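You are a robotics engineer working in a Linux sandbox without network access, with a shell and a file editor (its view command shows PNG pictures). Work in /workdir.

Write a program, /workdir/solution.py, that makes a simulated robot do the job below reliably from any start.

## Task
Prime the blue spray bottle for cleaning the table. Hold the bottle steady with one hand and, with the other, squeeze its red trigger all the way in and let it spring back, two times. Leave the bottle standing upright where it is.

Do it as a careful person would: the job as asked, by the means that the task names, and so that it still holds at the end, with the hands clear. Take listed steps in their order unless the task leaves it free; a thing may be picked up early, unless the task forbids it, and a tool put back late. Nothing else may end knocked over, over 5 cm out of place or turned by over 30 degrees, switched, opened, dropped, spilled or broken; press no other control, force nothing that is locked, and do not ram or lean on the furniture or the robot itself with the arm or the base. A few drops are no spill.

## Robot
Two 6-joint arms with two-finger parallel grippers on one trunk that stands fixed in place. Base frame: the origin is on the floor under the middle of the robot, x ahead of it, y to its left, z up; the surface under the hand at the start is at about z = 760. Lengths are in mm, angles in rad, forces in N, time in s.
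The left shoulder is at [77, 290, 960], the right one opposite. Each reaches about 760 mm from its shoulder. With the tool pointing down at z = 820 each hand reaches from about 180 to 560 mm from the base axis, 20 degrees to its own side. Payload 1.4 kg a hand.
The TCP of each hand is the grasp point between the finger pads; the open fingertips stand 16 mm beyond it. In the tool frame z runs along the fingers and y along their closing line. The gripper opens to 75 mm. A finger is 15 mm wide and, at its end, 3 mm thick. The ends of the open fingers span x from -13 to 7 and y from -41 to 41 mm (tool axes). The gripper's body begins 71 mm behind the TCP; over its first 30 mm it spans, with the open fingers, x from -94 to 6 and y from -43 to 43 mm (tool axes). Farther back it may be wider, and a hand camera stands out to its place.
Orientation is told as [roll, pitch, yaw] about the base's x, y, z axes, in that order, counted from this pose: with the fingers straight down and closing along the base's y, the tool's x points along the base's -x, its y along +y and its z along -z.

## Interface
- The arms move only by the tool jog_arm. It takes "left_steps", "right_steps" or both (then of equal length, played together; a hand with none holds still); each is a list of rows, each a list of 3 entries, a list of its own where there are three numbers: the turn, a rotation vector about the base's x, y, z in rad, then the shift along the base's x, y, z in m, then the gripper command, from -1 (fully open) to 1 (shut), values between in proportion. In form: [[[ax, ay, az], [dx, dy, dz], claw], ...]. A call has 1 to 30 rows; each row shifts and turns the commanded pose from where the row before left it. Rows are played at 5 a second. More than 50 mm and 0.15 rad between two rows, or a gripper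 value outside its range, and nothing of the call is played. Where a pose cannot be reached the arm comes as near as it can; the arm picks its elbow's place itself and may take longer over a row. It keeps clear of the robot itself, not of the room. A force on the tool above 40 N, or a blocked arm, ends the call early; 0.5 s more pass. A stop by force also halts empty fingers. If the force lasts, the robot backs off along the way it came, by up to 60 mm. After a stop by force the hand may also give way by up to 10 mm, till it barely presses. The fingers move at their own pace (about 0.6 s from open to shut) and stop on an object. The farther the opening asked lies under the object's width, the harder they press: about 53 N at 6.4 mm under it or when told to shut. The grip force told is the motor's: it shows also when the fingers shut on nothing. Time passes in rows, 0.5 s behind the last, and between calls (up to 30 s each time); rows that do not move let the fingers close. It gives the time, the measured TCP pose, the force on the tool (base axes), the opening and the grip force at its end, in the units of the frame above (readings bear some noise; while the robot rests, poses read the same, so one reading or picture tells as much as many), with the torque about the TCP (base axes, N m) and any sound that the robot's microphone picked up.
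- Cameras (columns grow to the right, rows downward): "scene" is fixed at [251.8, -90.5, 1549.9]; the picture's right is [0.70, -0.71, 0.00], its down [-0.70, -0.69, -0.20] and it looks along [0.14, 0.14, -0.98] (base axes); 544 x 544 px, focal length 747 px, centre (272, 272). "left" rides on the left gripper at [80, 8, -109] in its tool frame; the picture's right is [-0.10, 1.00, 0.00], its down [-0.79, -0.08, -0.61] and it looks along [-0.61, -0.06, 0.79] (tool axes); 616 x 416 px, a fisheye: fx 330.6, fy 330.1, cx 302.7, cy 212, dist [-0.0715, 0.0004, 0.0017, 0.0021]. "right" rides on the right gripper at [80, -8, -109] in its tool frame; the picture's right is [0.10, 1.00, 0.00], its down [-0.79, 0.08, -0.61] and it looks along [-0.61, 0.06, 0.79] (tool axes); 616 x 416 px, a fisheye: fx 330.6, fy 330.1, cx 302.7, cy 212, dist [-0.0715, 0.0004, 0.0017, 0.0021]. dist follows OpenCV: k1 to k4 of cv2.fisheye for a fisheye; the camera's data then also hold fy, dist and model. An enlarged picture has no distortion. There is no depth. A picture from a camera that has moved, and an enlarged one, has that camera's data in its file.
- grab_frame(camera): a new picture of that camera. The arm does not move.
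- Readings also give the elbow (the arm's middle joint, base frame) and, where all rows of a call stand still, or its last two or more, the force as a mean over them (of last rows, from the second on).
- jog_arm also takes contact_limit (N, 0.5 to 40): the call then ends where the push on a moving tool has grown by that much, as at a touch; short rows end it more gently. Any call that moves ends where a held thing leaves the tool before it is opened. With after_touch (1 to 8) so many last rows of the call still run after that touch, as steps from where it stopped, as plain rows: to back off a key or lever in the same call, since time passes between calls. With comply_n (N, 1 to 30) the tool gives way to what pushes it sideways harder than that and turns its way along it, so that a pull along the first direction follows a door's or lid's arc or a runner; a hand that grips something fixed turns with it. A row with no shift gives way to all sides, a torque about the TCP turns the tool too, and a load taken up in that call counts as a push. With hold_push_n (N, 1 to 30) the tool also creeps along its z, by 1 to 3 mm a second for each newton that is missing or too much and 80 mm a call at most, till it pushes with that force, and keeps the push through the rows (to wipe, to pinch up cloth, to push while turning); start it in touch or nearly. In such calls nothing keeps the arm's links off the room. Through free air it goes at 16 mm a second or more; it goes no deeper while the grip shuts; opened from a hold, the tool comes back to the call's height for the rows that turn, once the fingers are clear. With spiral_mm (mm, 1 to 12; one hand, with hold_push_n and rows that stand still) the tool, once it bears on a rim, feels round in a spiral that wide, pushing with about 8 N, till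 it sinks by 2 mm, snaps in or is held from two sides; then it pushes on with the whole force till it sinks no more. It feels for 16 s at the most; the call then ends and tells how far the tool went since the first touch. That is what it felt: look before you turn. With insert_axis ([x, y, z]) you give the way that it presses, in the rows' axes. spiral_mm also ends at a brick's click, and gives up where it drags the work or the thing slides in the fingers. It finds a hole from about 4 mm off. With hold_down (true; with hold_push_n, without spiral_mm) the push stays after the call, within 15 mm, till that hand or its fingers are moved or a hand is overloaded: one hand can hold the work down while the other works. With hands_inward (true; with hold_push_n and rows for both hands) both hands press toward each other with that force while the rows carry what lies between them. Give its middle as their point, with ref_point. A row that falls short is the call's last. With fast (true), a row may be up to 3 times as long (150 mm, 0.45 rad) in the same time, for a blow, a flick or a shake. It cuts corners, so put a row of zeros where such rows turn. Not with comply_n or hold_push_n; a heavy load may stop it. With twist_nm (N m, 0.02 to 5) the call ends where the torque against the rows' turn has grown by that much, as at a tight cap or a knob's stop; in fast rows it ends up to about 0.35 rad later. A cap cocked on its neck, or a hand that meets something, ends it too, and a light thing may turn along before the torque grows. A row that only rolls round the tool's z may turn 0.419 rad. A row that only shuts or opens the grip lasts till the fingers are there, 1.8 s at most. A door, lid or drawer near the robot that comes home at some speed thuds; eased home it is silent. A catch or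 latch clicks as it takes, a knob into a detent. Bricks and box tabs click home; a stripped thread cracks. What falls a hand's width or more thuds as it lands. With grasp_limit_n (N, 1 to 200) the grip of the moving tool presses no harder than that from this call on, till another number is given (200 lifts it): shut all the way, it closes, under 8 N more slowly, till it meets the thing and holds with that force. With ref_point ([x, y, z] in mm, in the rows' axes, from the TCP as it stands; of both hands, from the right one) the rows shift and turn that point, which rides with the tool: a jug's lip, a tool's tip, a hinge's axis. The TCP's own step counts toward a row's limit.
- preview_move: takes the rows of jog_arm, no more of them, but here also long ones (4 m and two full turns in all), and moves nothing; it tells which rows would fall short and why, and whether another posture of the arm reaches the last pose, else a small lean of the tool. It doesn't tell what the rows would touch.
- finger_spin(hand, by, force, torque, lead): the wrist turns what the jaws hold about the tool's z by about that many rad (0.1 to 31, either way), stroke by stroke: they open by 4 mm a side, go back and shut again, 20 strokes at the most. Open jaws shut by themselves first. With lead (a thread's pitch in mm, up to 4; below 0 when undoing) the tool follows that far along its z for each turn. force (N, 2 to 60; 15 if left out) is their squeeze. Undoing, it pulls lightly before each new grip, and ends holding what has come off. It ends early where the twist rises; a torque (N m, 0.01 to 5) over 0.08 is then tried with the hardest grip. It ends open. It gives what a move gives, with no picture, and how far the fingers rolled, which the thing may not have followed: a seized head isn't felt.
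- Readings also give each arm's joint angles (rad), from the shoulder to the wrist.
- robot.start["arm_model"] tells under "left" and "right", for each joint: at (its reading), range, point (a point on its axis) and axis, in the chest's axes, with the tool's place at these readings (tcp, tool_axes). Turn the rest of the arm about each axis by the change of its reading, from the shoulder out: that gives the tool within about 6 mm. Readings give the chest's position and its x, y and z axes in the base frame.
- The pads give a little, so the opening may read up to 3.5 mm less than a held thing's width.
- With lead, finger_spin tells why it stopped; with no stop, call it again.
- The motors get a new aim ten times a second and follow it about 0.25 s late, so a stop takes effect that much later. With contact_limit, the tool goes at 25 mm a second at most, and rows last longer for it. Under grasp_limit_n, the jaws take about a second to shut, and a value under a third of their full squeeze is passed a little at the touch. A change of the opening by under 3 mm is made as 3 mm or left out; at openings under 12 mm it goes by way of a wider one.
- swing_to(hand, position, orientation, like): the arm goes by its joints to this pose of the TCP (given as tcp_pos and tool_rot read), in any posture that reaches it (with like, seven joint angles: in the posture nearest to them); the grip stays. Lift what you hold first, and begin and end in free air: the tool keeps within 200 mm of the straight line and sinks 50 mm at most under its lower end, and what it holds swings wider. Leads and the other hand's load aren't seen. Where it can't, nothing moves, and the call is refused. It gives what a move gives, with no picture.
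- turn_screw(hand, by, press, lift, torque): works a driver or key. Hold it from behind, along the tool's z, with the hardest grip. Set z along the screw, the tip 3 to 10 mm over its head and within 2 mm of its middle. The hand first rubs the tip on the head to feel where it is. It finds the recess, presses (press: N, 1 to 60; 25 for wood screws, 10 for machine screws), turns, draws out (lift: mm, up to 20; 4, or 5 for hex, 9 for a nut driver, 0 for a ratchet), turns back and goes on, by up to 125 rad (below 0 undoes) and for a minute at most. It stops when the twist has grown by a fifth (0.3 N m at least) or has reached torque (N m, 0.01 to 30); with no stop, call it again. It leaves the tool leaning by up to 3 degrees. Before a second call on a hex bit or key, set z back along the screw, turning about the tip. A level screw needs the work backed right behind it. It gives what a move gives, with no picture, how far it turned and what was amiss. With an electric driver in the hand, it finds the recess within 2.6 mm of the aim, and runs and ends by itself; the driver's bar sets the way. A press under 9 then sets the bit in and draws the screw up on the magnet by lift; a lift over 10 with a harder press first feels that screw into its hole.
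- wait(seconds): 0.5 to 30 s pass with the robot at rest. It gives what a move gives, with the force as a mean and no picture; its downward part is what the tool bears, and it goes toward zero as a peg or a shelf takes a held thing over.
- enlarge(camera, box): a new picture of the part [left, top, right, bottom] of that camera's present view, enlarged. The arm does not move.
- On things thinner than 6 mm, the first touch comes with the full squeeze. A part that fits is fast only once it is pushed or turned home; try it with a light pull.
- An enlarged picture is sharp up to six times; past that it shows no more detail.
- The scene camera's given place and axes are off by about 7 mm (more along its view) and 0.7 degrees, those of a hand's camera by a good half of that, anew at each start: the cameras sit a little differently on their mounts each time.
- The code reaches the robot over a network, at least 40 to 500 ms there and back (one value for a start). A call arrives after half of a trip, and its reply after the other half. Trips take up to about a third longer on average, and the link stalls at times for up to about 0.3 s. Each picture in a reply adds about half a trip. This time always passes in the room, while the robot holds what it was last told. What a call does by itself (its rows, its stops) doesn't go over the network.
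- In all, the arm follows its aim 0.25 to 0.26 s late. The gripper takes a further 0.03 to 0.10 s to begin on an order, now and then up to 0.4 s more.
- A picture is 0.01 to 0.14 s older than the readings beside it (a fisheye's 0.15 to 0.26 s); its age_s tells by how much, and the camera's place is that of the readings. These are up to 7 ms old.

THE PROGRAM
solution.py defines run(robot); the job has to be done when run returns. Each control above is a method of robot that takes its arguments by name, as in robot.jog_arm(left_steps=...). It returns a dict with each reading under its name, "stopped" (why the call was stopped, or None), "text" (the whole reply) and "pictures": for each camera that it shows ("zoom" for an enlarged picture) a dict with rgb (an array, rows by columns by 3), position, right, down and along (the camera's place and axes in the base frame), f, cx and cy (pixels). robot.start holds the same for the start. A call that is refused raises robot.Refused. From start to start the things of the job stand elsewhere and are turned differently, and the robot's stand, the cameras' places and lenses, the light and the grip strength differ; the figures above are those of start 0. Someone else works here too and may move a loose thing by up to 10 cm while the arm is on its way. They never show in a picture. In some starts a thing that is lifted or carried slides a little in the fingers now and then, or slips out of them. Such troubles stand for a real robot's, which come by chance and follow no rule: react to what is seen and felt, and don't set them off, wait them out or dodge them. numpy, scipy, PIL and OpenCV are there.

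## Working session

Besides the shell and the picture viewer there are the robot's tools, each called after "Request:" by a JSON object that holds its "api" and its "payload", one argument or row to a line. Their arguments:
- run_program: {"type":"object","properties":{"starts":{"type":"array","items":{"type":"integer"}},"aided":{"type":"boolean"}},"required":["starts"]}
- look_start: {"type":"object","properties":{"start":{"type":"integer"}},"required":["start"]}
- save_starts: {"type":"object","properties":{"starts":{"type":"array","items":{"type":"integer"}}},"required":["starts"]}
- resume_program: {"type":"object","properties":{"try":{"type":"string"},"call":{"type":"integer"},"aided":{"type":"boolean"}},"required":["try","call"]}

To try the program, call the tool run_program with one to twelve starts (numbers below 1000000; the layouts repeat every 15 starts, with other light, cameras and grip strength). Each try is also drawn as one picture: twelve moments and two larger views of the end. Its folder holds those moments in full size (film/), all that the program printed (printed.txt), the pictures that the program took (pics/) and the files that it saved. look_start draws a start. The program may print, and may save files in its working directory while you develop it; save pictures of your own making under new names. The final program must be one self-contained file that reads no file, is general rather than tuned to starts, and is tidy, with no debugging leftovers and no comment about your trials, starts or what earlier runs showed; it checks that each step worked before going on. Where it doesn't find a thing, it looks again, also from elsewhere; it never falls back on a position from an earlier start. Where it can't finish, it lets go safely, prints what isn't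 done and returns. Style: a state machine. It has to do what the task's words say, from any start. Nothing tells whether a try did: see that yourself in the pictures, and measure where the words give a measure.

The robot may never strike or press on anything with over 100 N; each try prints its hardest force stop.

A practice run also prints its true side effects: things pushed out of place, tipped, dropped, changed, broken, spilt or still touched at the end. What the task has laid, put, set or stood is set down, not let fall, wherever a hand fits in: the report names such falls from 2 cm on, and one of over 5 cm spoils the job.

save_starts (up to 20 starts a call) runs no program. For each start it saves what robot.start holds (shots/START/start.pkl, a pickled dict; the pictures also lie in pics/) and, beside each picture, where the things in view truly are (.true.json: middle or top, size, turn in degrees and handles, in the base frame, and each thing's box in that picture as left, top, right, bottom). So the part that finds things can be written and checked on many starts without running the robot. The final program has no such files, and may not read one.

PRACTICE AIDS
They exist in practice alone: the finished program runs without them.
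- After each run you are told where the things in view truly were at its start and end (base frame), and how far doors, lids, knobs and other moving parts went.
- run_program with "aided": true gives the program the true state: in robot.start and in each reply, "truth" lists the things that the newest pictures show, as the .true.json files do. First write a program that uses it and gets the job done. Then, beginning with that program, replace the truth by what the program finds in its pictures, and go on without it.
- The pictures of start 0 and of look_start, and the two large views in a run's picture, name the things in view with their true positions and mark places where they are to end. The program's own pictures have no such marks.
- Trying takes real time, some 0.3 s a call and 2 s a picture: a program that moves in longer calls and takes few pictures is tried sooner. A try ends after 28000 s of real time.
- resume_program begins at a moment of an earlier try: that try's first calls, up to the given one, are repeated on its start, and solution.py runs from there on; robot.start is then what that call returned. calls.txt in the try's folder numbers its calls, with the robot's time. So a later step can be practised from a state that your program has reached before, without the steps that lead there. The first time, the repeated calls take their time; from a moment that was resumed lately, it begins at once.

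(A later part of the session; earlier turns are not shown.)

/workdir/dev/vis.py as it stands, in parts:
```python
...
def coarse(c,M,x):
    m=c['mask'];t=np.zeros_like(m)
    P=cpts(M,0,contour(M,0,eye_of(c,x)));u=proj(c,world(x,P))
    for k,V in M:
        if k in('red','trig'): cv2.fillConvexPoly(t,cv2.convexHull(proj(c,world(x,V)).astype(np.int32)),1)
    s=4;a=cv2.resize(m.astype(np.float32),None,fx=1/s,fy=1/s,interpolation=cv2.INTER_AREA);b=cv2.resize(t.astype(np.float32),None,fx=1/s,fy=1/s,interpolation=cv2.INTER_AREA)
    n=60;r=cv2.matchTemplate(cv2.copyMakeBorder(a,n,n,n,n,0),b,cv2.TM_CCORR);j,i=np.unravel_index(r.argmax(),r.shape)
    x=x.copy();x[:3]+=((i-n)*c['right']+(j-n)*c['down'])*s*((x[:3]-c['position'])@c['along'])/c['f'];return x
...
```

```bash
cd /workdir; cat > dev/p1.py <<'EOF'
"""Prime a trigger spray bottle: one hand holds it, the other works the trigger twice.

The scene camera finds the bottle. Each hand then steers by its own camera, fitting the
outline of the red parts (collar, trigger, nozzle), because the arms' readings alone are
too coarse. Lengths are in mm; angles are in rad unless a name says degrees.
"""
from itertools import product

import cv2
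import numpy as np
from scipy.ndimage import map_coordinates
from scipy.optimize import least_squares
from scipy.spatial import ConvexHull
from scipy.spatial.transform import Rotation

HANDS = ("left", "right")
TABLE_Z = 760.0
UP = np.array([0.0, 0.0, 1.0])
OPEN, SHUT = -1.0, 1.0
FULL_GAP = 75.0
FINGERS_DOWN = np.diag([-1.0, 1.0, -1.0])


# ---------------------------------------------------------------- geometry

def turn(rotvec):
    return Rotation.from_rotvec(rotvec).as_matrix()


def rotvec_of(matrix):
    return Rotation.from_matrix(matrix).as_rotvec()


def level_direction(degrees):
    return np.array([np.cos(np.radians(degrees)), np.sin(np.radians(degrees)), 0.0])


def tool_axes(heading_degrees, dip_degrees):
    """Axes of a tool that points along a heading, dips below level and closes level."""
    angles = [dip_degrees - 90, heading_degrees]
    return Rotation.from_euler("yz", angles, degrees=True).as_matrix() @ FINGERS_DOWN


class Pose:
    """A place and three axes (the matrix's columns)."""

    def __init__(self, place, axes):
        self.place, self.axes = np.asarray(place, float), np.asarray(axes, float)

    def __matmul__(self, inner):
        return Pose(self.outward(inner.place), self.axes @ inner.axes)

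    def inverse(self):
        return Pose(-self.place @ self.axes, self.axes.T)

    def outward(self, points):
        return np.asarray(points) @ self.axes.T + self.place

    def inward(self, points):
        return (np.asarray(points) - self.place) @ self.axes

    def shifted(self, shift):
        return Pose(self.place + shift, self.axes)

    def toward(self, other, share):
        return Pose(self.place + share * (other.place - self.place),
                    turn(share * rotvec_of(other.axes @ self.axes.T)) @ self.axes)


# ---------------------------------------------------------------- the bottle's shape
# Bottle frame: origin in the middle of the foot, x toward the nozzle, z up.

COLLAR = np.array([0.0, 0.0, 171.0])
HEAD_MIDDLE = np.array([15.0, 0.0, 195.0])
TRIGGER_PIVOT = np.array([32.0, 0.0, 217.0])
TRIGGER_TRAVEL = np.radians(22)
BOTTLE_HEIGHT = 241.0
BOTTLE_RADIUS = 57.0


def slab(outline, half_width):
    return np.array([(x, y, z) for x, z in outline for y in (-half_width, half_width)], float)


def lathe(profile, sides):
    angles = np.arange(sides) * 2 * np.pi / sides
    grow = 1 + (1 / np.cos(np.pi / sides) - 1) * 2 / 3
    return np.array([(grow * r * np.cos(a), grow * r * np.sin(a), z)
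                     for r, z in profile for a in angles])


def nozzle_part(section):
    return np.array([(x, y, 230 + z) for x, y, z in section])


class Part:
    """A convex piece of the bottle."""

    def __init__(self, corners, red=False, on_trigger=False):
        self.corners, self.red, self.on_trigger = corners, red or on_trigger, on_trigger
        self.planes = np.unique(ConvexHull(corners).equations.round(6), axis=0)

    def distance_along(self, eye, rays):
        """How far each ray goes till it enters the part; infinite where it misses."""
        slope = rays @ self.planes[:, :3].T
        slope[np.abs(slope) < 1e-9] = 1e-9
        reach = -(self.planes[:, :3] @ eye + self.planes[:, 3]) / slope
        enter = np.where(slope < 0, reach, -np.inf).max(axis=1)
        leave = np.where(slope > 0, reach, np.inf).min(axis=1)
        return np.where(enter < leave, enter, np.inf)

    def rim(self, eye, spacing):
        """Points along the part's outline as seen from the eye, with outward normals."""
        sight = self.corners - eye
        ahead = sight.mean(axis=0) / np.linalg.norm(sight.mean(axis=0))
        across = np.cross(ahead, np.eye(3)[np.abs(ahead).argmin()])
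        flat = np.c_[sight @ across, sight @ np.cross(ahead, across)] / (sight @ ahead)[:, None]
        ring = ConvexHull(flat).vertices
        points, normals = [], []
        for a, b in zip(sight[ring], sight[np.roll(ring, -1)]):
            normal = np.cross(b, a)
            count = int(np.linalg.norm(normal) / np.linalg.norm(a) / spacing + 0.7)
            for share in (np.arange(count) + 0.5) / max(count, 1):
                points.append(eye + a + share * (b - a))
                normals.append(normal / np.linalg.norm(normal))
        return np.array(points), np.array(normals)


PARTS = [
    Part(lathe([(17.9, 162.1), (17.9, 179)], 20), red=True),
    Part(nozzle_part([(x, sy * y, sz * z) for x in (38.7, 50.2) for y, z in ((8.4, 6.9), (6.9, 8.4))
                      for sy in (-1, 1) for sz in (-1, 1)]), red=True),
    Part(nozzle_part(lathe([(7.6, 50.2), (5.2, 55.6)], 8)[:, ::-1]), red=True),
    Part(slab([(34.9, 218), (41, 195.1), (28.8, 196.2), (25.1, 218)], 5.8), on_trigger=True),
    Part(slab([(41, 195.1), (49.3, 177), (39.1, 179), (28.8, 196.2)], 5.8), on_trigger=True),
    Part(slab([(49.3, 177), (56.8, 163.6), (53, 162.7), (39.1, 179)], 5.8), on_trigger=True),
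    Part(lathe([(12, 179), (12, 206)], 12)),
    Part(slab([(-20, 216), (38.5, 220), (38.5, 241), (-18, 241)], 11)),
    Part(slab([(-42.5, 207), (-33, 207), (-20, 216), (-18, 241), (-41, 220)], 11)),
    Part(slab([(-11, 202), (19, 202), (38, 217), (38, 220), (-18, 216)], 9)),
    Part(lathe([(14.5, 150), (14.5, 163)], 12)),
    Part(lathe([(14.5, 155), (27, 141), (33, 131), (35.5, 118), (35.5, 90)], 12)),
]
BODY_SPOTS = lathe([(25, z) for z in (25, 55, 85, 115)], 6)


def trigger_swing(angle):
    """The motion of the trigger, in the bottle frame, when it is pressed by this angle."""
    axes = turn([0.0, angle, 0.0])
    return Pose(TRIGGER_PIVOT - axes @ TRIGGER_PIVOT, axes)


def meets_red(eye, points, angle):
    """Whether the sight line to each point (bottle frame) meets a red part first."""
    swing, rays = trigger_swing(angle), points - eye
    reach = np.array([part.distance_along(swing.inward(eye), rays @ swing.axes) if part.on_trigger
                      else part.distance_along(eye, rays) for part in PARTS])
    red = np.array([part.red for part in PARTS])
    return red[reach.argmin(axis=0)] & np.isfinite(reach.min(axis=0))


def red_outline(eye, angle, spacing=1.5):
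    """The visible border of the red parts: points, normals and which lie on the trigger."""
    points, normals, on_trigger = [], [], []
    for part in (part for part in PARTS if part.red):
        frame = trigger_swing(angle if part.on_trigger else 0.0)
        rim, outward = part.rim(frame.inward(eye), spacing)
        points.append(frame.outward(rim))
        normals.append(outward @ frame.axes.T)
        on_trigger += [part.on_trigger] * len(rim)
    points, normals = np.vstack(points), np.vstack(normals)
    inside, near, far = (meets_red(eye, points + step * normals, angle) for step in (-0.5, 0.3, 1.2))
    keep = inside & ~near & ~far
    return points[keep], normals[keep], np.array(on_trigger)[keep]


# ---------------------------------------------------------------- the hand's shape (tool frame)

FINGERTIP = np.array([1.0, 0.0, 15.0])
FINGER_THICKNESS = ([-46, -30, -12, 0, 16], [21.4, 14.7, 7.0, 5.1, 1.9])     # z, then y
FINGER_RIDGE = ([-30, -20, -10, 0, 8, 16], [-35, -31, -24, -18, -11, -4])    # z, then x
HAND_BALLS = np.array(                                                       # x, y, z, radius
    [(x, y, z, r) for y in (-45, 45)
     for x, z, r in ((-3, 5, 14), (-15, -25, 24), (-15, -60, 26), (-50, -55, 26), (-80, -65, 24))]
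    + [(-20, 0, -85, 35), (-70, 0, -85, 35), (-44, 0, -135, 40), (-44, 0, -185, 45),
       (35, 0, -115, 15), (85, 0, -117, 24)], float)


def finger_edges(gap):
    """Curves along which the hand's own camera sees the fingers' border."""
    curves = []
    for side in (-1, 1):
        z = np.linspace(-44, 13, 30)
        curves.append(np.c_[np.full(30, 6.0), side * (gap / 2 + np.interp(z, *FINGER_THICKNESS)), z])
        z = np.linspace(-30, 14, 22)
        curves.append(np.c_[np.interp(z, *FINGER_RIDGE), np.full(22, side * gap / 2), z])
        curves.append(np.c_[np.full(6, 6.0), side * (gap / 2 + np.linspace(0.5, 2, 6)), np.full(6, 13.9)])
    return curves


def finger_pieces(gap):
    """Convex pieces that cover the fingers."""
    def section(z, side):
        thickness, ridge = np.interp(z, *FINGER_THICKNESS), np.interp(z, *FINGER_RIDGE)
        return [(6, side * gap / 2, z), (6, side * (gap / 2 + thickness), z), (ridge, side * gap / 2, z)]
    return [np.array(section(a, side) + section(b, side))
            for side in (-1, 1) for a, b in ((14, -12), (-12, -46))]


# ---------------------------------------------------------------- pictures

def sample(image, pixels):
    """The image's values at these pixels; the edge's value beyond it."""
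    return map_coordinates(image, [pixels[..., 1] - 0.5, pixels[..., 0] - 0.5], order=1, mode="nearest")


class Picture:
    """A picture and the camera that took it."""

    def __init__(self, data):
        self.data, self.rgb = data, np.asarray(data["rgb"])
        axes = np.column_stack([data["right"], data["down"], data["along"]])
        self.camera = Pose(data["position"], Rotation.from_matrix(axes).as_matrix())
        self.size = np.array(self.rgb.shape[1::-1])
        self.hidden = np.zeros(self.rgb.shape[:2], np.uint8)

    def project(self, points):
        seen = self.camera.inward(points)
        if self.data.get("model") == "fisheye":
            radius = np.maximum(np.linalg.norm(seen[..., :2], axis=-1, keepdims=True), 1e-9)
            angle = np.arctan2(radius, seen[..., 2:])
            bent = angle * np.polyval([*self.data["dist"][::-1], 1.0], angle ** 2)
            flat = seen[..., :2] * bent / radius
        else:
            flat = seen[..., :2] / np.maximum(seen[..., 2:], 1.0)
        focal = [self.data["f"], self.data.get("fy", self.data["f"])]
        return flat * focal + [self.data["cx"], self.data["cy"]]

    def pixels_per_mm(self, point):
        return self.data["f"] / max(self.camera.inward(point)[2], 1.0)

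    def hide(self, pieces, margin):
        """Marks what these convex pieces cover as telling nothing."""
        for corners in pieces:
            ring = cv2.convexHull(self.project(corners).clip(-1e4, 1e4).astype(np.int32))
            cv2.fillConvexPoly(self.hidden, ring, 1)
            width = 2 * margin * self.pixels_per_mm(corners.mean(axis=0))
            cv2.polylines(self.hidden, [ring], True, 1, int(np.clip(width, 1, 60)))

    def shows(self, pixels):
        within = ((pixels > 2) & (pixels < self.size - 2)).all(axis=-1)
        return within & (sample(self.hidden, pixels) == 0)

    def channels(self):
        return cv2.split(cv2.GaussianBlur(self.rgb.astype(np.float32), (0, 0), 1.0))

    def red(self):
        r, g, b = self.channels()
        mask = ((r - g - np.abs(g - b)) / (r + 20) > 0.32).astype(np.uint8)
        mask = cv2.morphologyEx(mask, cv2.MORPH_CLOSE, np.ones((5, 5), np.uint8))
        return cv2.morphologyEx(mask, cv2.MORPH_OPEN, np.ones((3, 3), np.uint8))

    def blue(self):
        r, g, b = self.channels()
        return (((b - r) / (b + 20) > 0.3) & (b > g)).astype(np.uint8)


def grid(*axes):
    return np.stack(np.meshgrid(*axes, indexing="ij"), axis=-1).reshape(-1, len(axes))


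def find_mount_shift(picture, tool, gap):
    """How far a hand's camera sits from its stated place (tool axes), told by the fingers."""
    curves = [tool.outward(curve) for curve in finger_edges(gap)]
    tangents = np.vstack([np.gradient(picture.project(curve), axis=0) for curve in curves])
    normals = tangents[:, ::-1] * [1, -1] / np.linalg.norm(tangents, axis=1, keepdims=True)
    tones = [np.log(channel + 15) for channel in picture.channels()]
    shift, contrast = np.zeros(3), 0.0
    for reach, count, width in ((12, 17, 3.0), (2, 9, 1.5), (0.5, 5, 1.5)):
        shifts = shift + grid(*[np.linspace(-reach, reach, count)] * 3)
        pixels = picture.project(np.vstack(curves) - (shifts @ tool.axes.T)[:, None])
        steps = [sample(tone, pixels + width * normals) - sample(tone, pixels - width * normals)
                 for tone in tones]
        scores = np.tanh(np.linalg.norm(steps, axis=0) / 0.9).mean(axis=1)
        shift, contrast = shifts[scores.argmax()], scores.max()
    return shift, contrast


def search_table(picture):
    """The rough pose of a blue bottle with a red trigger standing on the table, or None."""
    def share(mask, points):
        pixels = picture.project(points)
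        return sample(mask, pixels) * picture.shows(pixels)

    blue = picture.blue().astype(np.float32)
    red = cv2.GaussianBlur(picture.red().astype(np.float32), (0, 0), 2.0)
    feet = grid(np.arange(180, 860, 4.0), np.arange(-500, 500, 4.0), [TABLE_Z])
    ring = lathe([(15, COLLAR[2])], 10)
    body = share(blue, feet[:, None] + BODY_SPOTS).mean(axis=1)
    collar = share(red, feet[:, None] + ring).mean(axis=1)
    likely = np.argsort(-(body + 0.2) * collar)[:60]
    spots = np.array([(53, 0, 166), (48, 0, 172), (44, 0, 178), (39, 0, 186), (35, 0, 195),
                      (42, 0, 230), (47, 0, 230), (52, 0, 230)], float)
    turns = turn(np.radians(np.arange(0, 360, 5))[:, None] * UP)
    front = share(red, feet[likely, None, None] + spots @ turns.transpose(0, 2, 1)).mean(axis=2)
    scores = front + (collar + body)[likely, None]
    i, j = np.unravel_index(scores.argmax(), scores.shape)
    if body[likely[i]] < 0.2 or collar[likely[i]] < 0.15 or front[i, j] < 0.25:
        return None
    return Pose(feet[likely[i]], turns[j])


class Sighting:
    """The bottle's pose and its trigger's angle, fitted to one enlarged picture."""

    def __init__(self, picture, guess, search, lean_doubt, pressed):
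        self.picture, self.guess, self.bottle, self.angle = picture, guess, guess, 0.0
        self.lean_doubt, self.pressed = lean_doubt, pressed
        self.red = picture.red()
        self.scale = picture.pixels_per_mm(guess.outward(COLLAR))
        inside = cv2.distanceTransform(self.red, cv2.DIST_L2, 5)
        outside = cv2.distanceTransform(1 - self.red, cv2.DIST_L2, 5)
        depth = np.where(self.red > 0, 0.5 - inside, outside - 0.5).clip(-1e3, 1e3)
        self.border = cv2.GaussianBlur(depth / self.scale, (0, 0), 1.0)
        self._slide(search)
        for softness in (3.0, 1.5, 0.7, 0.4):
            if pressed:
                self._scan_trigger(softness)
            self._refine(softness)
        points, normals, on_trigger = self._outline(self.angle)
        hits = self._hits(points, normals, 0.7) > 0.5
        self.length = len(hits)
        self.trigger_length = int(hits[on_trigger].sum())
        self.match = hits.mean() if len(hits) else 0.0

    def _outline(self, angle):
        outline = red_outline(self.bottle.inward(self.picture.camera.place), angle)
        shown = self.picture.shows(self.picture.project(self.bottle.outward(outline[0])))
        return [values[shown] for values in outline]

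    def _misfit(self, points, bottle=None):
        return sample(self.border, self.picture.project((bottle or self.bottle).outward(points)))

    def _hits(self, points, normals, softness):
        """From 0 to 1 for each point: how well it lies on a red border that faces its way."""
        facing = self._misfit(points + 0.5 * normals) - self._misfit(points - 0.5 * normals)
        return (facing > 0.6) / (1 + (self._misfit(points) / softness) ** 2)

    def _slide(self, search):
        """Shifts the bottle across the view to where its red parts cover the most red."""
        camera = self.picture.camera
        eye = self.bottle.inward(camera.place)
        across = (camera.axes.T @ self.bottle.axes)[:2]
        spots = HEAD_MIDDLE + grid(*[np.arange(-70, 70, 2.5)] * 2) @ across
        angle = TRIGGER_TRAVEL / 2 if self.pressed else 0.0
        spots = self.bottle.outward(spots[meets_red(eye, spots, angle)])
        shifts = grid(*[np.arange(-search, search + 1, 2.0)] * 2) @ camera.axes.T[:2]
        pixels = self.picture.project(spots + shifts[:, None])
        cover = np.where(self.picture.shows(pixels), sample(self.red.astype(np.float32), pixels), 0.5)
        scores = cover.sum(axis=1) - 0.05 * np.linalg.norm(shifts, axis=1)
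        self.bottle = self.bottle.shifted(shifts[scores.argmax()])

    def _scan_trigger(self, softness):
        def score(angle):
            points, normals, on_trigger = self._outline(angle)
            return self._hits(points[on_trigger], normals[on_trigger], softness).sum()
        self.angle = max(np.linspace(0, TRIGGER_TRAVEL, 9), key=score)

    def _refine(self, softness):
        points, _, on_trigger = self._outline(self.angle)
        start, pivot = self.bottle, self.bottle.outward(COLLAR)

        def moved(change):
            axes = turn(change[3:6]) @ start.axes
            return Pose(pivot + change[:3] - axes @ COLLAR, axes)

        def residuals(change):
            bottle = moved(change)
            swung = trigger_swing(change[6]).outward(points)
            misfit = self._misfit(np.where(on_trigger[:, None] & self.pressed, swung, points), bottle)
            return np.r_[0.8 * np.sign(misfit) * np.sqrt(np.log1p((misfit / softness) ** 2)),
                         (bottle.outward(COLLAR) - self.guess.outward(COLLAR)) / 20,
                         rotvec_of(bottle.axes @ self.guess.axes.T) / self.lean_doubt, change[6] / 0.2]

        change = least_squares(residuals, np.zeros(7), x_scale=[1] * 3 + [0.02] * 4, max_nfev=20).x
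        self.bottle, self.angle = moved(change), self.angle + change[6]

    @property
    def sound(self):
        return self.length >= 40 and self.match >= 0.55

EOF
cat > dev/t1.py <<'EOF'
exec(open('p1.py').read())
import pickle,json,time
np.set_printoptions(precision=1,suppress=True,linewidth=200)
E=[]
for i in range(30):
    s=pickle.load(open(f'../shots/{i}/start.pkl','rb'));t=json.load(open(f'../shots/{i}/pics/000_scene.true.json'))['things'][0]['centre']
    t0=time.time();p=search_table(Picture(s['pictures']['scene']));t1=time.time()
    m=[find_mount_shift(Picture(s['pictures'][h]),Pose(s[h+'_tcp_pos'],Rotation.from_euler('xyz',s[h+'_tool_rot']).as_matrix()@FINGERS_DOWN),75) for h in HANDS]
    print(i,None if p is None else (p.place[:2]-t[:2],round(np.degrees(rotvec_of(p.axes)[2]))),'%.1f %.1f'%(t1-t0,time.time()-t1),*[f'{a} {b:.2f}' for a,b in m])
for d in('006_start2','006_start4','006_start10'):
    L=pickle.load(open(f'../runs/{d}/log.pkl','rb'));b=L[0]['truth'][0]['centre']
    for i,r in enumerate(L):
        if 'zoom' in r['pictures']:
            t0=time.time();S=Sighting(Picture(r['pictures']['zoom']),Pose([b[0],b[1],760],turn([0,0,-np.pi/2])),50,np.array([.06]*3),i%2==1)
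            print(d,i,S.bottle.outward(COLLAR)-S.guess.outward(COLLAR),np.degrees(rotvec_of(S.bottle.axes@S.guess.axes.T)),'%.1f %.2f'%(np.degrees(S.angle),S.match),S.length,S.trigger_length,'%.1f'%(time.time()-t0))
EOF
cd dev; python3 t1.py
```

```text
0 (array([ 2., -1.]), -90) 1.4 1.1 [-3.5 -1.8  2.2] 0.71 [-5.2  0.8  4. ] 0.77
1 (array([ 0., -2.]), -90) 0.7 1.1 [ 1.   1.  -0.8] 0.63 [1.5 1.5 2.5] 0.75
2 (array([-6.,  0.]), -90) 0.8 1.3 [ 1.5  0.  -2.8] 0.78 [ 0.2  4.5 -3.5] 0.82
3 (array([-7., -8.]), -95) 0.8 1.2 [ 0.2  4.  -2.5] 0.71 [ 0.2 -2.  -4.2] 0.69
4 (array([12., -6.]), -90) 1.1 1.1 [-0.8 -2.5 -2. ] 0.77 [1.2 3.  5. ] 0.79
5 (array([0., 2.]), -90) 0.6 1.2 [1.2 3.  1. ] 0.75 [-0.8 -0.8 -2.5] 0.78
6 (array([-8., 10.]), -90) 0.8 1.2 [-4.8 -2.   4.5] 0.72 [-2. -1.  2.] 0.80
7 (array([2., 2.]), -90) 0.8 1.1 [-1.2 -4.  -2. ] 0.67 [ 1.  -1.5 -0.2] 0.72
8 (array([8., 2.]), -85) 1.0 1.2 [-1.   0.8  4. ] 0.76 [-2.2  0.5  1.2] 0.85
9 (array([-6.,  0.]), -85) 0.6 1.2 [-4.  -3.5  1.5] 0.87 [ 1.2 -2.5  0.2] 0.82
10 (array([17., -6.]), -90) 0.8 1.3 [-2.2 -0.5  1.2] 0.79 [-2.8 -0.5  3. ] 0.82
11 (array([-5.,  0.]), -95) 0.8 1.2 [-4.5  2.   5. ] 0.86 [ 3.5 -3.2 -6.8] 0.72
12 (array([14., -4.]), -90) 0.8 1.2 [ 1.  -1.2  5.5] 0.89 [-6.2  4.5  4.5] 0.87
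13 (array([ 0., -5.]), -85) 1.0 1.2 [ 0.5 -5.  -0.8] 0.74 [-6.   2.2  3.2] 0.85
14 (array([1., 2.]), -90) 0.6 1.2 [ 0.  -3.2 -0.8] 0.83 [-0.8 -3.5  1.8] 0.80
15 (array([-2.,  3.]), -90) 0.8 1.4 [ 0.8 -2.5 -4.8] 0.68 [-6.8 -2.2  2. ] 0.74
16 (array([0., 2.]), -90) 0.9 1.2 [ 3.   1.  -4.2] 0.73 [-6. -7.  1.] 0.85
17 (array([-10.,   0.]), -90) 0.8 1.2 [ 3.2 -2.2  1.2] 0.77 [ 8.  -3.2 -0.8] 0.84
18 (array([-23.,  -8.]), -90) 1.0 1.2 [ 2.   1.8 -1. ] 0.80 [ 3.   0.5 -3.5] 0.74
19 (array([0., 6.]), -90) 0.6 1.2 [-2.5  5.5  2.5] 0.78 [4.5 0.  0. ] 0.80
20 (array([-16.,   6.]), -90) 0.8 1.2 [ 0.2 -0.5 -3.2] 0.85 [-5.2  3.5  5.2] 0.84
21 (array([-4., -2.]), -90) 0.8 1.2 [ 0.2 -1.8 -1.8] 0.79 [ 0.2  3.  -1.8] 0.81
22 (array([ -6., -14.]), -90) 1.0 1.2 [ 4.2 -1.5 -5. ] 0.75 [ 6.   4.5 -1. ] 0.78
23 (array([-12.,   2.]), -85) 0.6 1.2 [ 2.5 -0.5 -7.2] 0.79 [ 4.8 -4.2 -2.8] 0.80
24 (array([ -2., -12.]), -90) 0.7 1.2 [-7.8  0.2  4.5] 0.79 [ 5.5 -3.2 -5.2] 0.81
25 (array([-3., 14.]), -90) 0.8 1.2 [ 1.8 -0.8  4.5] 0.88 [ 0.2 -2.5 -2. ] 0.82
26 (array([-5.,  8.]), -90) 0.9 1.2 [ 2.2  2.8 -5.2] 0.76 [-2.5 -4.2  2.8] 0.80
27 (array([-10.,  -4.]), -90) 0.6 1.2 [ 4.8  0.2 -0.5] 0.82 [-6.8  4.8 10.2] 0.77
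28 (array([ 0., -9.]), -90) 0.7 1.1 [ 3.   2.  -2.8] 0.61 [ 5.8 -2.2  0.2] 0.82
29 (array([ 9., -2.]), -95) 0.8 1.2 [3.  0.8 1.2] 0.81 [1.8 2.  4. ] 0.77
006_start2 1 [-2.7  0.7 -3.9] [ 0.   0.6 -0.2] -0.1 0.96 146 46 1.1
006_start2 5 [ 1.4 -3.4 13.2] [-0.1 -2.3 -1. ] 0.4 0.90 162 77 1.4
006_start2 7 [12.1  1.7  5.6] [1.3 1.9 0.9] 19.7 0.81 155 54 1.2
006_start2 8 [-3.   0.8 -3.2] [-0.1  0.6 -0.1] 0.0 0.98 146 46 0.5
006_start2 11 [ 0.1 -4.8 12. ] [-0.2 -2.8  0. ] -0.5 0.91 161 76 1.1
006_start2 13 [  1.4 124.4  38.5] [-2.1 14.6  6.4] -36.7 0.23 162 28 1.3
006_start2 14 [-2.2  1.  -5.2] [-0.   0.7 -0. ] 0.0 0.97 147 46 0.3
006_start2 21 [ 11.2   1.2 -12.1] [-0.4  2.4  0.8] 0.3 1.00 178 71 1.4
006_start4 1 [ 9.4 -8.1 13.3] [-0.5 -0.3 -0.5] -0.1 0.96 139 45 1.0
006_start4 5 [ 14.4   6.2 -26.5] [2.4 2.1 0.4] -0.6 0.96 165 76 1.1
006_start4 7 [ -5.5 -11.2  15.1] [ 1.6 -1.3  1.1] -3.8 0.78 134 54 1.2
006_start4 8 [ 9.1 -8.1 13.9] [-0.4 -0.3 -0.4] 0.0 0.96 138 44 0.5
006_start4 11 [ 15.3   6.4 -23.3] [2.3 1.9 0.7] -0.8 0.97 167 75 1.4
006_start4 13 [-13.4  99.3  30.3] [ 6.  -0.1 -1.7] 10.7 0.07 143 0 1.4
006_start4 14 [ 9.3 -8.  13.5] [-0.4 -0.3 -0.5] 0.0 0.96 138 44 0.3
006_start4 21 [-9.2 -4.1 19. ] [ 2.4 -0.8  0.7] -0.2 0.90 162 64 1.3
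006_start10 1 [14.  -4.3 15.3] [ 0.4 -0.6 -0.1] -0.6 0.96 119 35 1.4
006_start10 5 [-12.   -2.9  13.4] [-8.3  3.3 -0.4] 0.6 0.97 157 76 1.4
006_start10 7 [3.8 1.2 4.3] [1.1 1.8 2.1] 14.2 0.74 149 51 1.4
006_start10 8 [12.  -4.1 20.7] [ 0.2 -1.  -0.1] 0.0 0.97 119 36 0.7
006_start10 11 [-11.7  -2.6  13.2] [-8.3  3.3 -0.3] 0.6 0.99 157 76 1.4
006_start10 13 [2.1 3.4 2.3] [3.  1.8 1.8] 10.7 0.64 148 48 1.5
006_start10 14 [12.2 -4.1 20.2] [ 0.2 -1.   0. ] 0.0 0.97 119 35 0.5
006_start10 21 [  1.   -1.9 -13.6] [0.  3.9 0.2] -0.1 0.99 188 70 1.6
```

```bash
cd /workdir; ls; ls dev runs; cat dev/p1.py
```

```text
dev
m0.png
m1.png
pics
runs
shots
solution.py
start0
dev:
ba.py
base.py
fing.py
geom.py
kin.py
mont.py
opt.py
p1.py
r2.py
r3.py
reach.py
rect.py
redt.py
shape.json
t1.py
tab.py
vis.py

runs:
002_start9
003_start9
004_start9
006_start10
006_start2
006_start4
"""Prime a trigger spray bottle: one hand holds it, the other works the trigger twice.

The scene camera finds the bottle. Each hand then steers by its own camera, fitting the
outline of the red parts (collar, trigger, nozzle), because the arms' readings alone are
too coarse. Lengths are in mm; angles are in rad unless a name says degrees.
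"""
from itertools import product

import cv2
import numpy as np
from scipy.ndimage import map_coordinates
from scipy.optimize import least_squares
from scipy.spatial import ConvexHull
from scipy.spatial.transform import Rotation

HANDS = ("left", "right")
TABLE_Z = 760.0
UP = np.array([0.0, 0.0, 1.0])
OPEN, SHUT = -1.0, 1.0
FULL_GAP = 75.0
FINGERS_DOWN = np.diag([-1.0, 1.0, -1.0])


# ---------------------------------------------------------------- geometry

def turn(rotvec):
    return Rotation.from_rotvec(rotvec).as_matrix()


def rotvec_of(matrix):
    return Rotation.from_matrix(matrix).as_rotvec()


def level_direction(degrees):
    return np.array([np.cos(np.radians(degrees)), np.sin(np.radians(degrees)), 0.0])


def tool_axes(heading_degrees, dip_degrees):
    """Axes of a tool that points along a heading, dips below level and closes level."""
    angles = [dip_degrees - 90, heading_degrees]
    return Rotation.from_euler("yz", angles, degrees=True).as_matrix() @ FINGERS_DOWN


class Pose:
    """A place and three axes (the matrix's columns)."""

    def __init__(self, place, axes):
        self.place, self.axes = np.asarray(place, float), np.asarray(axes, float)

    def __matmul__(self, inner):
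        return Pose(self.outward(inner.place), self.axes @ inner.axes)

    def inverse(self):
        return Pose(-self.place @ self.axes, self.axes.T)

    def outward(self, points):
        return np.asarray(points) @ self.axes.T + self.place

    def inward(self, points):
        return (np.asarray(points) - self.place) @ self.axes

    def shifted(self, shift):
        return Pose(self.place + shift, self.axes)

    def toward(self, other, share):
        return Pose(self.place + share * (other.place - self.place),
                    turn(share * rotvec_of(other.axes @ self.axes.T)) @ self.axes)


# ---------------------------------------------------------------- the bottle's shape
# Bottle frame: origin in the middle of the foot, x toward the nozzle, z up.

COLLAR = np.array([0.0, 0.0, 171.0])
HEAD_MIDDLE = np.array([15.0, 0.0, 195.0])
TRIGGER_PIVOT = np.array([32.0, 0.0, 217.0])
TRIGGER_TRAVEL = np.radians(22)
BOTTLE_HEIGHT = 241.0
BOTTLE_RADIUS = 57.0


def slab(outline, half_width):
    return np.array([(x, y, z) for x, z in outline for y in (-half_width, half_width)], float)


def lathe(profile, sides):
    angles = np.arange(sides) * 2 * np.pi / sides
    grow = 1 + (1 / np.cos(np.pi / sides) - 1) * 2 / 3
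    return np.array([(grow * r * np.cos(a), grow * r * np.sin(a), z)
                     for r, z in profile for a in angles])


def nozzle_part(section):
    return np.array([(x, y, 230 + z) for x, y, z in section])


class Part:
    """A convex piece of the bottle."""

    def __init__(self, corners, red=False, on_trigger=False):
        self.corners, self.red, self.on_trigger = corners, red or on_trigger, on_trigger
        self.planes = np.unique(ConvexHull(corners).equations.round(6), axis=0)

    def distance_along(self, eye, rays):
        """How far each ray goes till it enters the part; infinite where it misses."""
        slope = rays @ self.planes[:, :3].T
        slope[np.abs(slope) < 1e-9] = 1e-9
        reach = -(self.planes[:, :3] @ eye + self.planes[:, 3]) / slope
        enter = np.where(slope < 0, reach, -np.inf).max(axis=1)
        leave = np.where(slope > 0, reach, np.inf).min(axis=1)
        return np.where(enter < leave, enter, np.inf)

    def rim(self, eye, spacing):
        """Points along the part's outline as seen from the eye, with outward normals."""
        sight = self.corners - eye
        ahead = sight.mean(axis=0) / np.linalg.norm(sight.mean(axis=0))
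        across = np.cross(ahead, np.eye(3)[np.abs(ahead).argmin()])
        flat = np.c_[sight @ across, sight @ np.cross(ahead, across)] / (sight @ ahead)[:, None]
        ring = ConvexHull(flat).vertices
        points, normals = [], []
        for a, b in zip(sight[ring], sight[np.roll(ring, -1)]):
            normal = np.cross(b, a)
            count = int(np.linalg.norm(normal) / np.linalg.norm(a) / spacing + 0.7)
            for share in (np.arange(count) + 0.5) / max(count, 1):
                points.append(eye + a + share * (b - a))
                normals.append(normal / np.linalg.norm(normal))
        return np.array(points), np.array(normals)


PARTS = [
    Part(lathe([(17.9, 162.1), (17.9, 179)], 20), red=True),
    Part(nozzle_part([(x, sy * y, sz * z) for x in (38.7, 50.2) for y, z in ((8.4, 6.9), (6.9, 8.4))
                      for sy in (-1, 1) for sz in (-1, 1)]), red=True),
    Part(nozzle_part(lathe([(7.6, 50.2), (5.2, 55.6)], 8)[:, ::-1]), red=True),
    Part(slab([(34.9, 218), (41, 195.1), (28.8, 196.2), (25.1, 218)], 5.8), on_trigger=True),
    Part(slab([(41, 195.1), (49.3, 177), (39.1, 179), (28.8, 196.2)], 5.8), on_trigger=True),
    Part(slab([(49.3, 177), (56.8, 163.6), (53, 162.7), (39.1, 179)], 5.8), on_trigger=True),
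    Part(lathe([(12, 179), (12, 206)], 12)),
    Part(slab([(-20, 216), (38.5, 220), (38.5, 241), (-18, 241)], 11)),
    Part(slab([(-42.5, 207), (-33, 207), (-20, 216), (-18, 241), (-41, 220)], 11)),
    Part(slab([(-11, 202), (19, 202), (38, 217), (38, 220), (-18, 216)], 9)),
    Part(lathe([(14.5, 150), (14.5, 163)], 12)),
    Part(lathe([(14.5, 155), (27, 141), (33, 131), (35.5, 118), (35.5, 90)], 12)),
]
BODY_SPOTS = lathe([(25, z) for z in (25, 55, 85, 115)], 6)


def trigger_swing(angle):
    """The motion of the trigger, in the bottle frame, when it is pressed by this angle."""
    axes = turn([0.0, angle, 0.0])
    return Pose(TRIGGER_PIVOT - axes @ TRIGGER_PIVOT, axes)


def meets_red(eye, points, angle):
    """Whether the sight line to each point (bottle frame) meets a red part first."""
    swing, rays = trigger_swing(angle), points - eye
    reach = np.array([part.distance_along(swing.inward(eye), rays @ swing.axes) if part.on_trigger
                      else part.distance_along(eye, rays) for part in PARTS])
    red = np.array([part.red for part in PARTS])
    return red[reach.argmin(axis=0)] & np.isfinite(reach.min(axis=0))


def red_outline(eye, angle, spacing=1.5):
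    """The visible border of the red parts: points, normals and which lie on the trigger."""
    points, normals, on_trigger = [], [], []
    for part in (part for part in PARTS if part.red):
        frame = trigger_swing(angle if part.on_trigger else 0.0)
        rim, outward = part.rim(frame.inward(eye), spacing)
        points.append(frame.outward(rim))
        normals.append(outward @ frame.axes.T)
        on_trigger += [part.on_trigger] * len(rim)
    points, normals = np.vstack(points), np.vstack(normals)
    inside, near, far = (meets_red(eye, points + step * normals, angle) for step in (-0.5, 0.3, 1.2))
    keep = inside & ~near & ~far
    return points[keep], normals[keep], np.array(on_trigger)[keep]


# ---------------------------------------------------------------- the hand's shape (tool frame)

FINGERTIP = np.array([1.0, 0.0, 15.0])
FINGER_THICKNESS = ([-46, -30, -12, 0, 16], [21.4, 14.7, 7.0, 5.1, 1.9])     # z, then y
FINGER_RIDGE = ([-30, -20, -10, 0, 8, 16], [-35, -31, -24, -18, -11, -4])    # z, then x
HAND_BALLS = np.array(                                                       # x, y, z, radius
    [(x, y, z, r) for y in (-45, 45)
     for x, z, r in ((-3, 5, 14), (-15, -25, 24), (-15, -60, 26), (-50, -55, 26), (-80, -65, 24))]
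    + [(-20, 0, -85, 35), (-70, 0, -85, 35), (-44, 0, -135, 40), (-44, 0, -185, 45),
       (35, 0, -115, 15), (85, 0, -117, 24)], float)


def finger_edges(gap):
    """Curves along which the hand's own camera sees the fingers' border."""
    curves = []
    for side in (-1, 1):
        z = np.linspace(-44, 13, 30)
        curves.append(np.c_[np.full(30, 6.0), side * (gap / 2 + np.interp(z, *FINGER_THICKNESS)), z])
        z = np.linspace(-30, 14, 22)
        curves.append(np.c_[np.interp(z, *FINGER_RIDGE), np.full(22, side * gap / 2), z])
        curves.append(np.c_[np.full(6, 6.0), side * (gap / 2 + np.linspace(0.5, 2, 6)), np.full(6, 13.9)])
    return curves


def finger_pieces(gap):
    """Convex pieces that cover the fingers."""
    def section(z, side):
        thickness, ridge = np.interp(z, *FINGER_THICKNESS), np.interp(z, *FINGER_RIDGE)
        return [(6, side * gap / 2, z), (6, side * (gap / 2 + thickness), z), (ridge, side * gap / 2, z)]
    return [np.array(section(a, side) + section(b, side))
            for side in (-1, 1) for a, b in ((14, -12), (-12, -46))]


# ---------------------------------------------------------------- pictures

def sample(image, pixels):
    """The image's values at these pixels; the edge's value beyond it."""
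    return map_coordinates(image, [pixels[..., 1] - 0.5, pixels[..., 0] - 0.5], order=1, mode="nearest")


class Picture:
    """A picture and the camera that took it."""

    def __init__(self, data):
        self.data, self.rgb = data, np.asarray(data["rgb"])
        axes = np.column_stack([data["right"], data["down"], data["along"]])
        self.camera = Pose(data["position"], Rotation.from_matrix(axes).as_matrix())
        self.size = np.array(self.rgb.shape[1::-1])
        self.hidden = np.zeros(self.rgb.shape[:2], np.uint8)

    def project(self, points):
        seen = self.camera.inward(points)
        if self.data.get("model") == "fisheye":
            radius = np.maximum(np.linalg.norm(seen[..., :2], axis=-1, keepdims=True), 1e-9)
            angle = np.arctan2(radius, seen[..., 2:])
            bent = angle * np.polyval([*self.data["dist"][::-1], 1.0], angle ** 2)
            flat = seen[..., :2] * bent / radius
        else:
            flat = seen[..., :2] / np.maximum(seen[..., 2:], 1.0)
        focal = [self.data["f"], self.data.get("fy", self.data["f"])]
        return flat * focal + [self.data["cx"], self.data["cy"]]

    def pixels_per_mm(self, point):
        return self.data["f"] / max(self.camera.inward(point)[2], 1.0)

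    def hide(self, pieces, margin):
        """Marks what these convex pieces cover as telling nothing."""
        for corners in pieces:
            ring = cv2.convexHull(self.project(corners).clip(-1e4, 1e4).astype(np.int32))
            cv2.fillConvexPoly(self.hidden, ring, 1)
            width = 2 * margin * self.pixels_per_mm(corners.mean(axis=0))
            cv2.polylines(self.hidden, [ring], True, 1, int(np.clip(width, 1, 60)))

    def shows(self, pixels):
        within = ((pixels > 2) & (pixels < self.size - 2)).all(axis=-1)
        return within & (sample(self.hidden, pixels) == 0)

    def channels(self):
        return cv2.split(cv2.GaussianBlur(self.rgb.astype(np.float32), (0, 0), 1.0))

    def red(self):
        r, g, b = self.channels()
        mask = ((r - g - np.abs(g - b)) / (r + 20) > 0.32).astype(np.uint8)
        mask = cv2.morphologyEx(mask, cv2.MORPH_CLOSE, np.ones((5, 5), np.uint8))
        return cv2.morphologyEx(mask, cv2.MORPH_OPEN, np.ones((3, 3), np.uint8))

    def blue(self):
        r, g, b = self.channels()
        return (((b - r) / (b + 20) > 0.3) & (b > g)).astype(np.uint8)


def grid(*axes):
    return np.stack(np.meshgrid(*axes, indexing="ij"), axis=-1).reshape(-1, len(axes))


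def find_mount_shift(picture, tool, gap):
    """How far a hand's camera sits from its stated place (tool axes), told by the fingers."""
    curves = [tool.outward(curve) for curve in finger_edges(gap)]
    tangents = np.vstack([np.gradient(picture.project(curve), axis=0) for curve in curves])
    normals = tangents[:, ::-1] * [1, -1] / np.linalg.norm(tangents, axis=1, keepdims=True)
    tones = [np.log(channel + 15) for channel in picture.channels()]
    shift, contrast = np.zeros(3), 0.0
    for reach, count, width in ((12, 17, 3.0), (2, 9, 1.5), (0.5, 5, 1.5)):
        shifts = shift + grid(*[np.linspace(-reach, reach, count)] * 3)
        pixels = picture.project(np.vstack(curves) - (shifts @ tool.axes.T)[:, None])
        steps = [sample(tone, pixels + width * normals) - sample(tone, pixels - width * normals)
                 for tone in tones]
        scores = np.tanh(np.linalg.norm(steps, axis=0) / 0.9).mean(axis=1)
        shift, contrast = shifts[scores.argmax()], scores.max()
    return shift, contrast


def search_table(picture):
    """The rough pose of a blue bottle with a red trigger standing on the table, or None."""
    def share(mask, points):
        pixels = picture.project(points)
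        return sample(mask, pixels) * picture.shows(pixels)

    blue = picture.blue().astype(np.float32)
    red = cv2.GaussianBlur(picture.red().astype(np.float32), (0, 0), 2.0)
    feet = grid(np.arange(180, 860, 4.0), np.arange(-500, 500, 4.0), [TABLE_Z])
    ring = lathe([(15, COLLAR[2])], 10)
    body = share(blue, feet[:, None] + BODY_SPOTS).mean(axis=1)
    collar = share(red, feet[:, None] + ring).mean(axis=1)
    likely = np.argsort(-(body + 0.2) * collar)[:60]
    spots = np.array([(53, 0, 166), (48, 0, 172), (44, 0, 178), (39, 0, 186), (35, 0, 195),
                      (42, 0, 230), (47, 0, 230), (52, 0, 230)], float)
    turns = turn(np.radians(np.arange(0, 360, 5))[:, None] * UP)
    front = share(red, feet[likely, None, None] + spots @ turns.transpose(0, 2, 1)).mean(axis=2)
    scores = front + (collar + body)[likely, None]
    i, j = np.unravel_index(scores.argmax(), scores.shape)
    if body[likely[i]] < 0.2 or collar[likely[i]] < 0.15 or front[i, j] < 0.25:
        return None
    return Pose(feet[likely[i]], turns[j])


class Sighting:
    """The bottle's pose and its trigger's angle, fitted to one enlarged picture."""

    def __init__(self, picture, guess, search, lean_doubt, pressed):
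        self.picture, self.guess, self.bottle, self.angle = picture, guess, guess, 0.0
        self.lean_doubt, self.pressed = lean_doubt, pressed
        self.red = picture.red()
        self.scale = picture.pixels_per_mm(guess.outward(COLLAR))
        inside = cv2.distanceTransform(self.red, cv2.DIST_L2, 5)
        outside = cv2.distanceTransform(1 - self.red, cv2.DIST_L2, 5)
        depth = np.where(self.red > 0, 0.5 - inside, outside - 0.5).clip(-1e3, 1e3)
        self.border = cv2.GaussianBlur(depth / self.scale, (0, 0), 1.0)
        self._slide(search)
        for softness in (3.0, 1.5, 0.7, 0.4):
            if pressed:
                self._scan_trigger(softness)
            self._refine(softness)
        points, normals, on_trigger = self._outline(self.angle)
        hits = self._hits(points, normals, 0.7) > 0.5
        self.length = len(hits)
        self.trigger_length = int(hits[on_trigger].sum())
        self.match = hits.mean() if len(hits) else 0.0

    def _outline(self, angle):
        outline = red_outline(self.bottle.inward(self.picture.camera.place), angle)
        shown = self.picture.shows(self.picture.project(self.bottle.outward(outline[0])))
        return [values[shown] for values in outline]

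    def _misfit(self, points, bottle=None):
        return sample(self.border, self.picture.project((bottle or self.bottle).outward(points)))

    def _hits(self, points, normals, softness):
        """From 0 to 1 for each point: how well it lies on a red border that faces its way."""
        facing = self._misfit(points + 0.5 * normals) - self._misfit(points - 0.5 * normals)
        return (facing > 0.6) / (1 + (self._misfit(points) / softness) ** 2)

    def _slide(self, search):
        """Shifts the bottle across the view to where its red parts cover the most red."""
        camera = self.picture.camera
        eye = self.bottle.inward(camera.place)
        across = (camera.axes.T @ self.bottle.axes)[:2]
        spots = HEAD_MIDDLE + grid(*[np.arange(-70, 70, 2.5)] * 2) @ across
        angle = TRIGGER_TRAVEL / 2 if self.pressed else 0.0
        spots = self.bottle.outward(spots[meets_red(eye, spots, angle)])
        shifts = grid(*[np.arange(-search, search + 1, 2.0)] * 2) @ camera.axes.T[:2]
        pixels = self.picture.project(spots + shifts[:, None])
        cover = np.where(self.picture.shows(pixels), sample(self.red.astype(np.float32), pixels), 0.5)
        scores = cover.sum(axis=1) - 0.05 * np.linalg.norm(shifts, axis=1)
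        self.bottle = self.bottle.shifted(shifts[scores.argmax()])

    def _scan_trigger(self, softness):
        def score(angle):
            points, normals, on_trigger = self._outline(angle)
            return self._hits(points[on_trigger], normals[on_trigger], softness).sum()
        self.angle = max(np.linspace(0, TRIGGER_TRAVEL, 9), key=score)

    def _refine(self, softness):
        points, _, on_trigger = self._outline(self.angle)
        start, pivot = self.bottle, self.bottle.outward(COLLAR)

        def moved(change):
            axes = turn(change[3:6]) @ start.axes
            return Pose(pivot + change[:3] - axes @ COLLAR, axes)

        def residuals(change):
            bottle = moved(change)
            swung = trigger_swing(change[6]).outward(points)
            misfit = self._misfit(np.where(on_trigger[:, None] & self.pressed, swung, points), bottle)
            return np.r_[0.8 * np.sign(misfit) * np.sqrt(np.log1p((misfit / softness) ** 2)),
                         (bottle.outward(COLLAR) - self.guess.outward(COLLAR)) / 20,
                         rotvec_of(bottle.axes @ self.guess.axes.T) / self.lean_doubt, change[6] / 0.2]

        change = least_squares(residuals, np.zeros(7), x_scale=[1] * 3 + [0.02] * 4, max_nfev=20).x
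        self.bottle, self.angle = moved(change), self.angle + change[6]

    @property
    def sound(self):
        return self.length >= 40 and self.match >= 0.55
```

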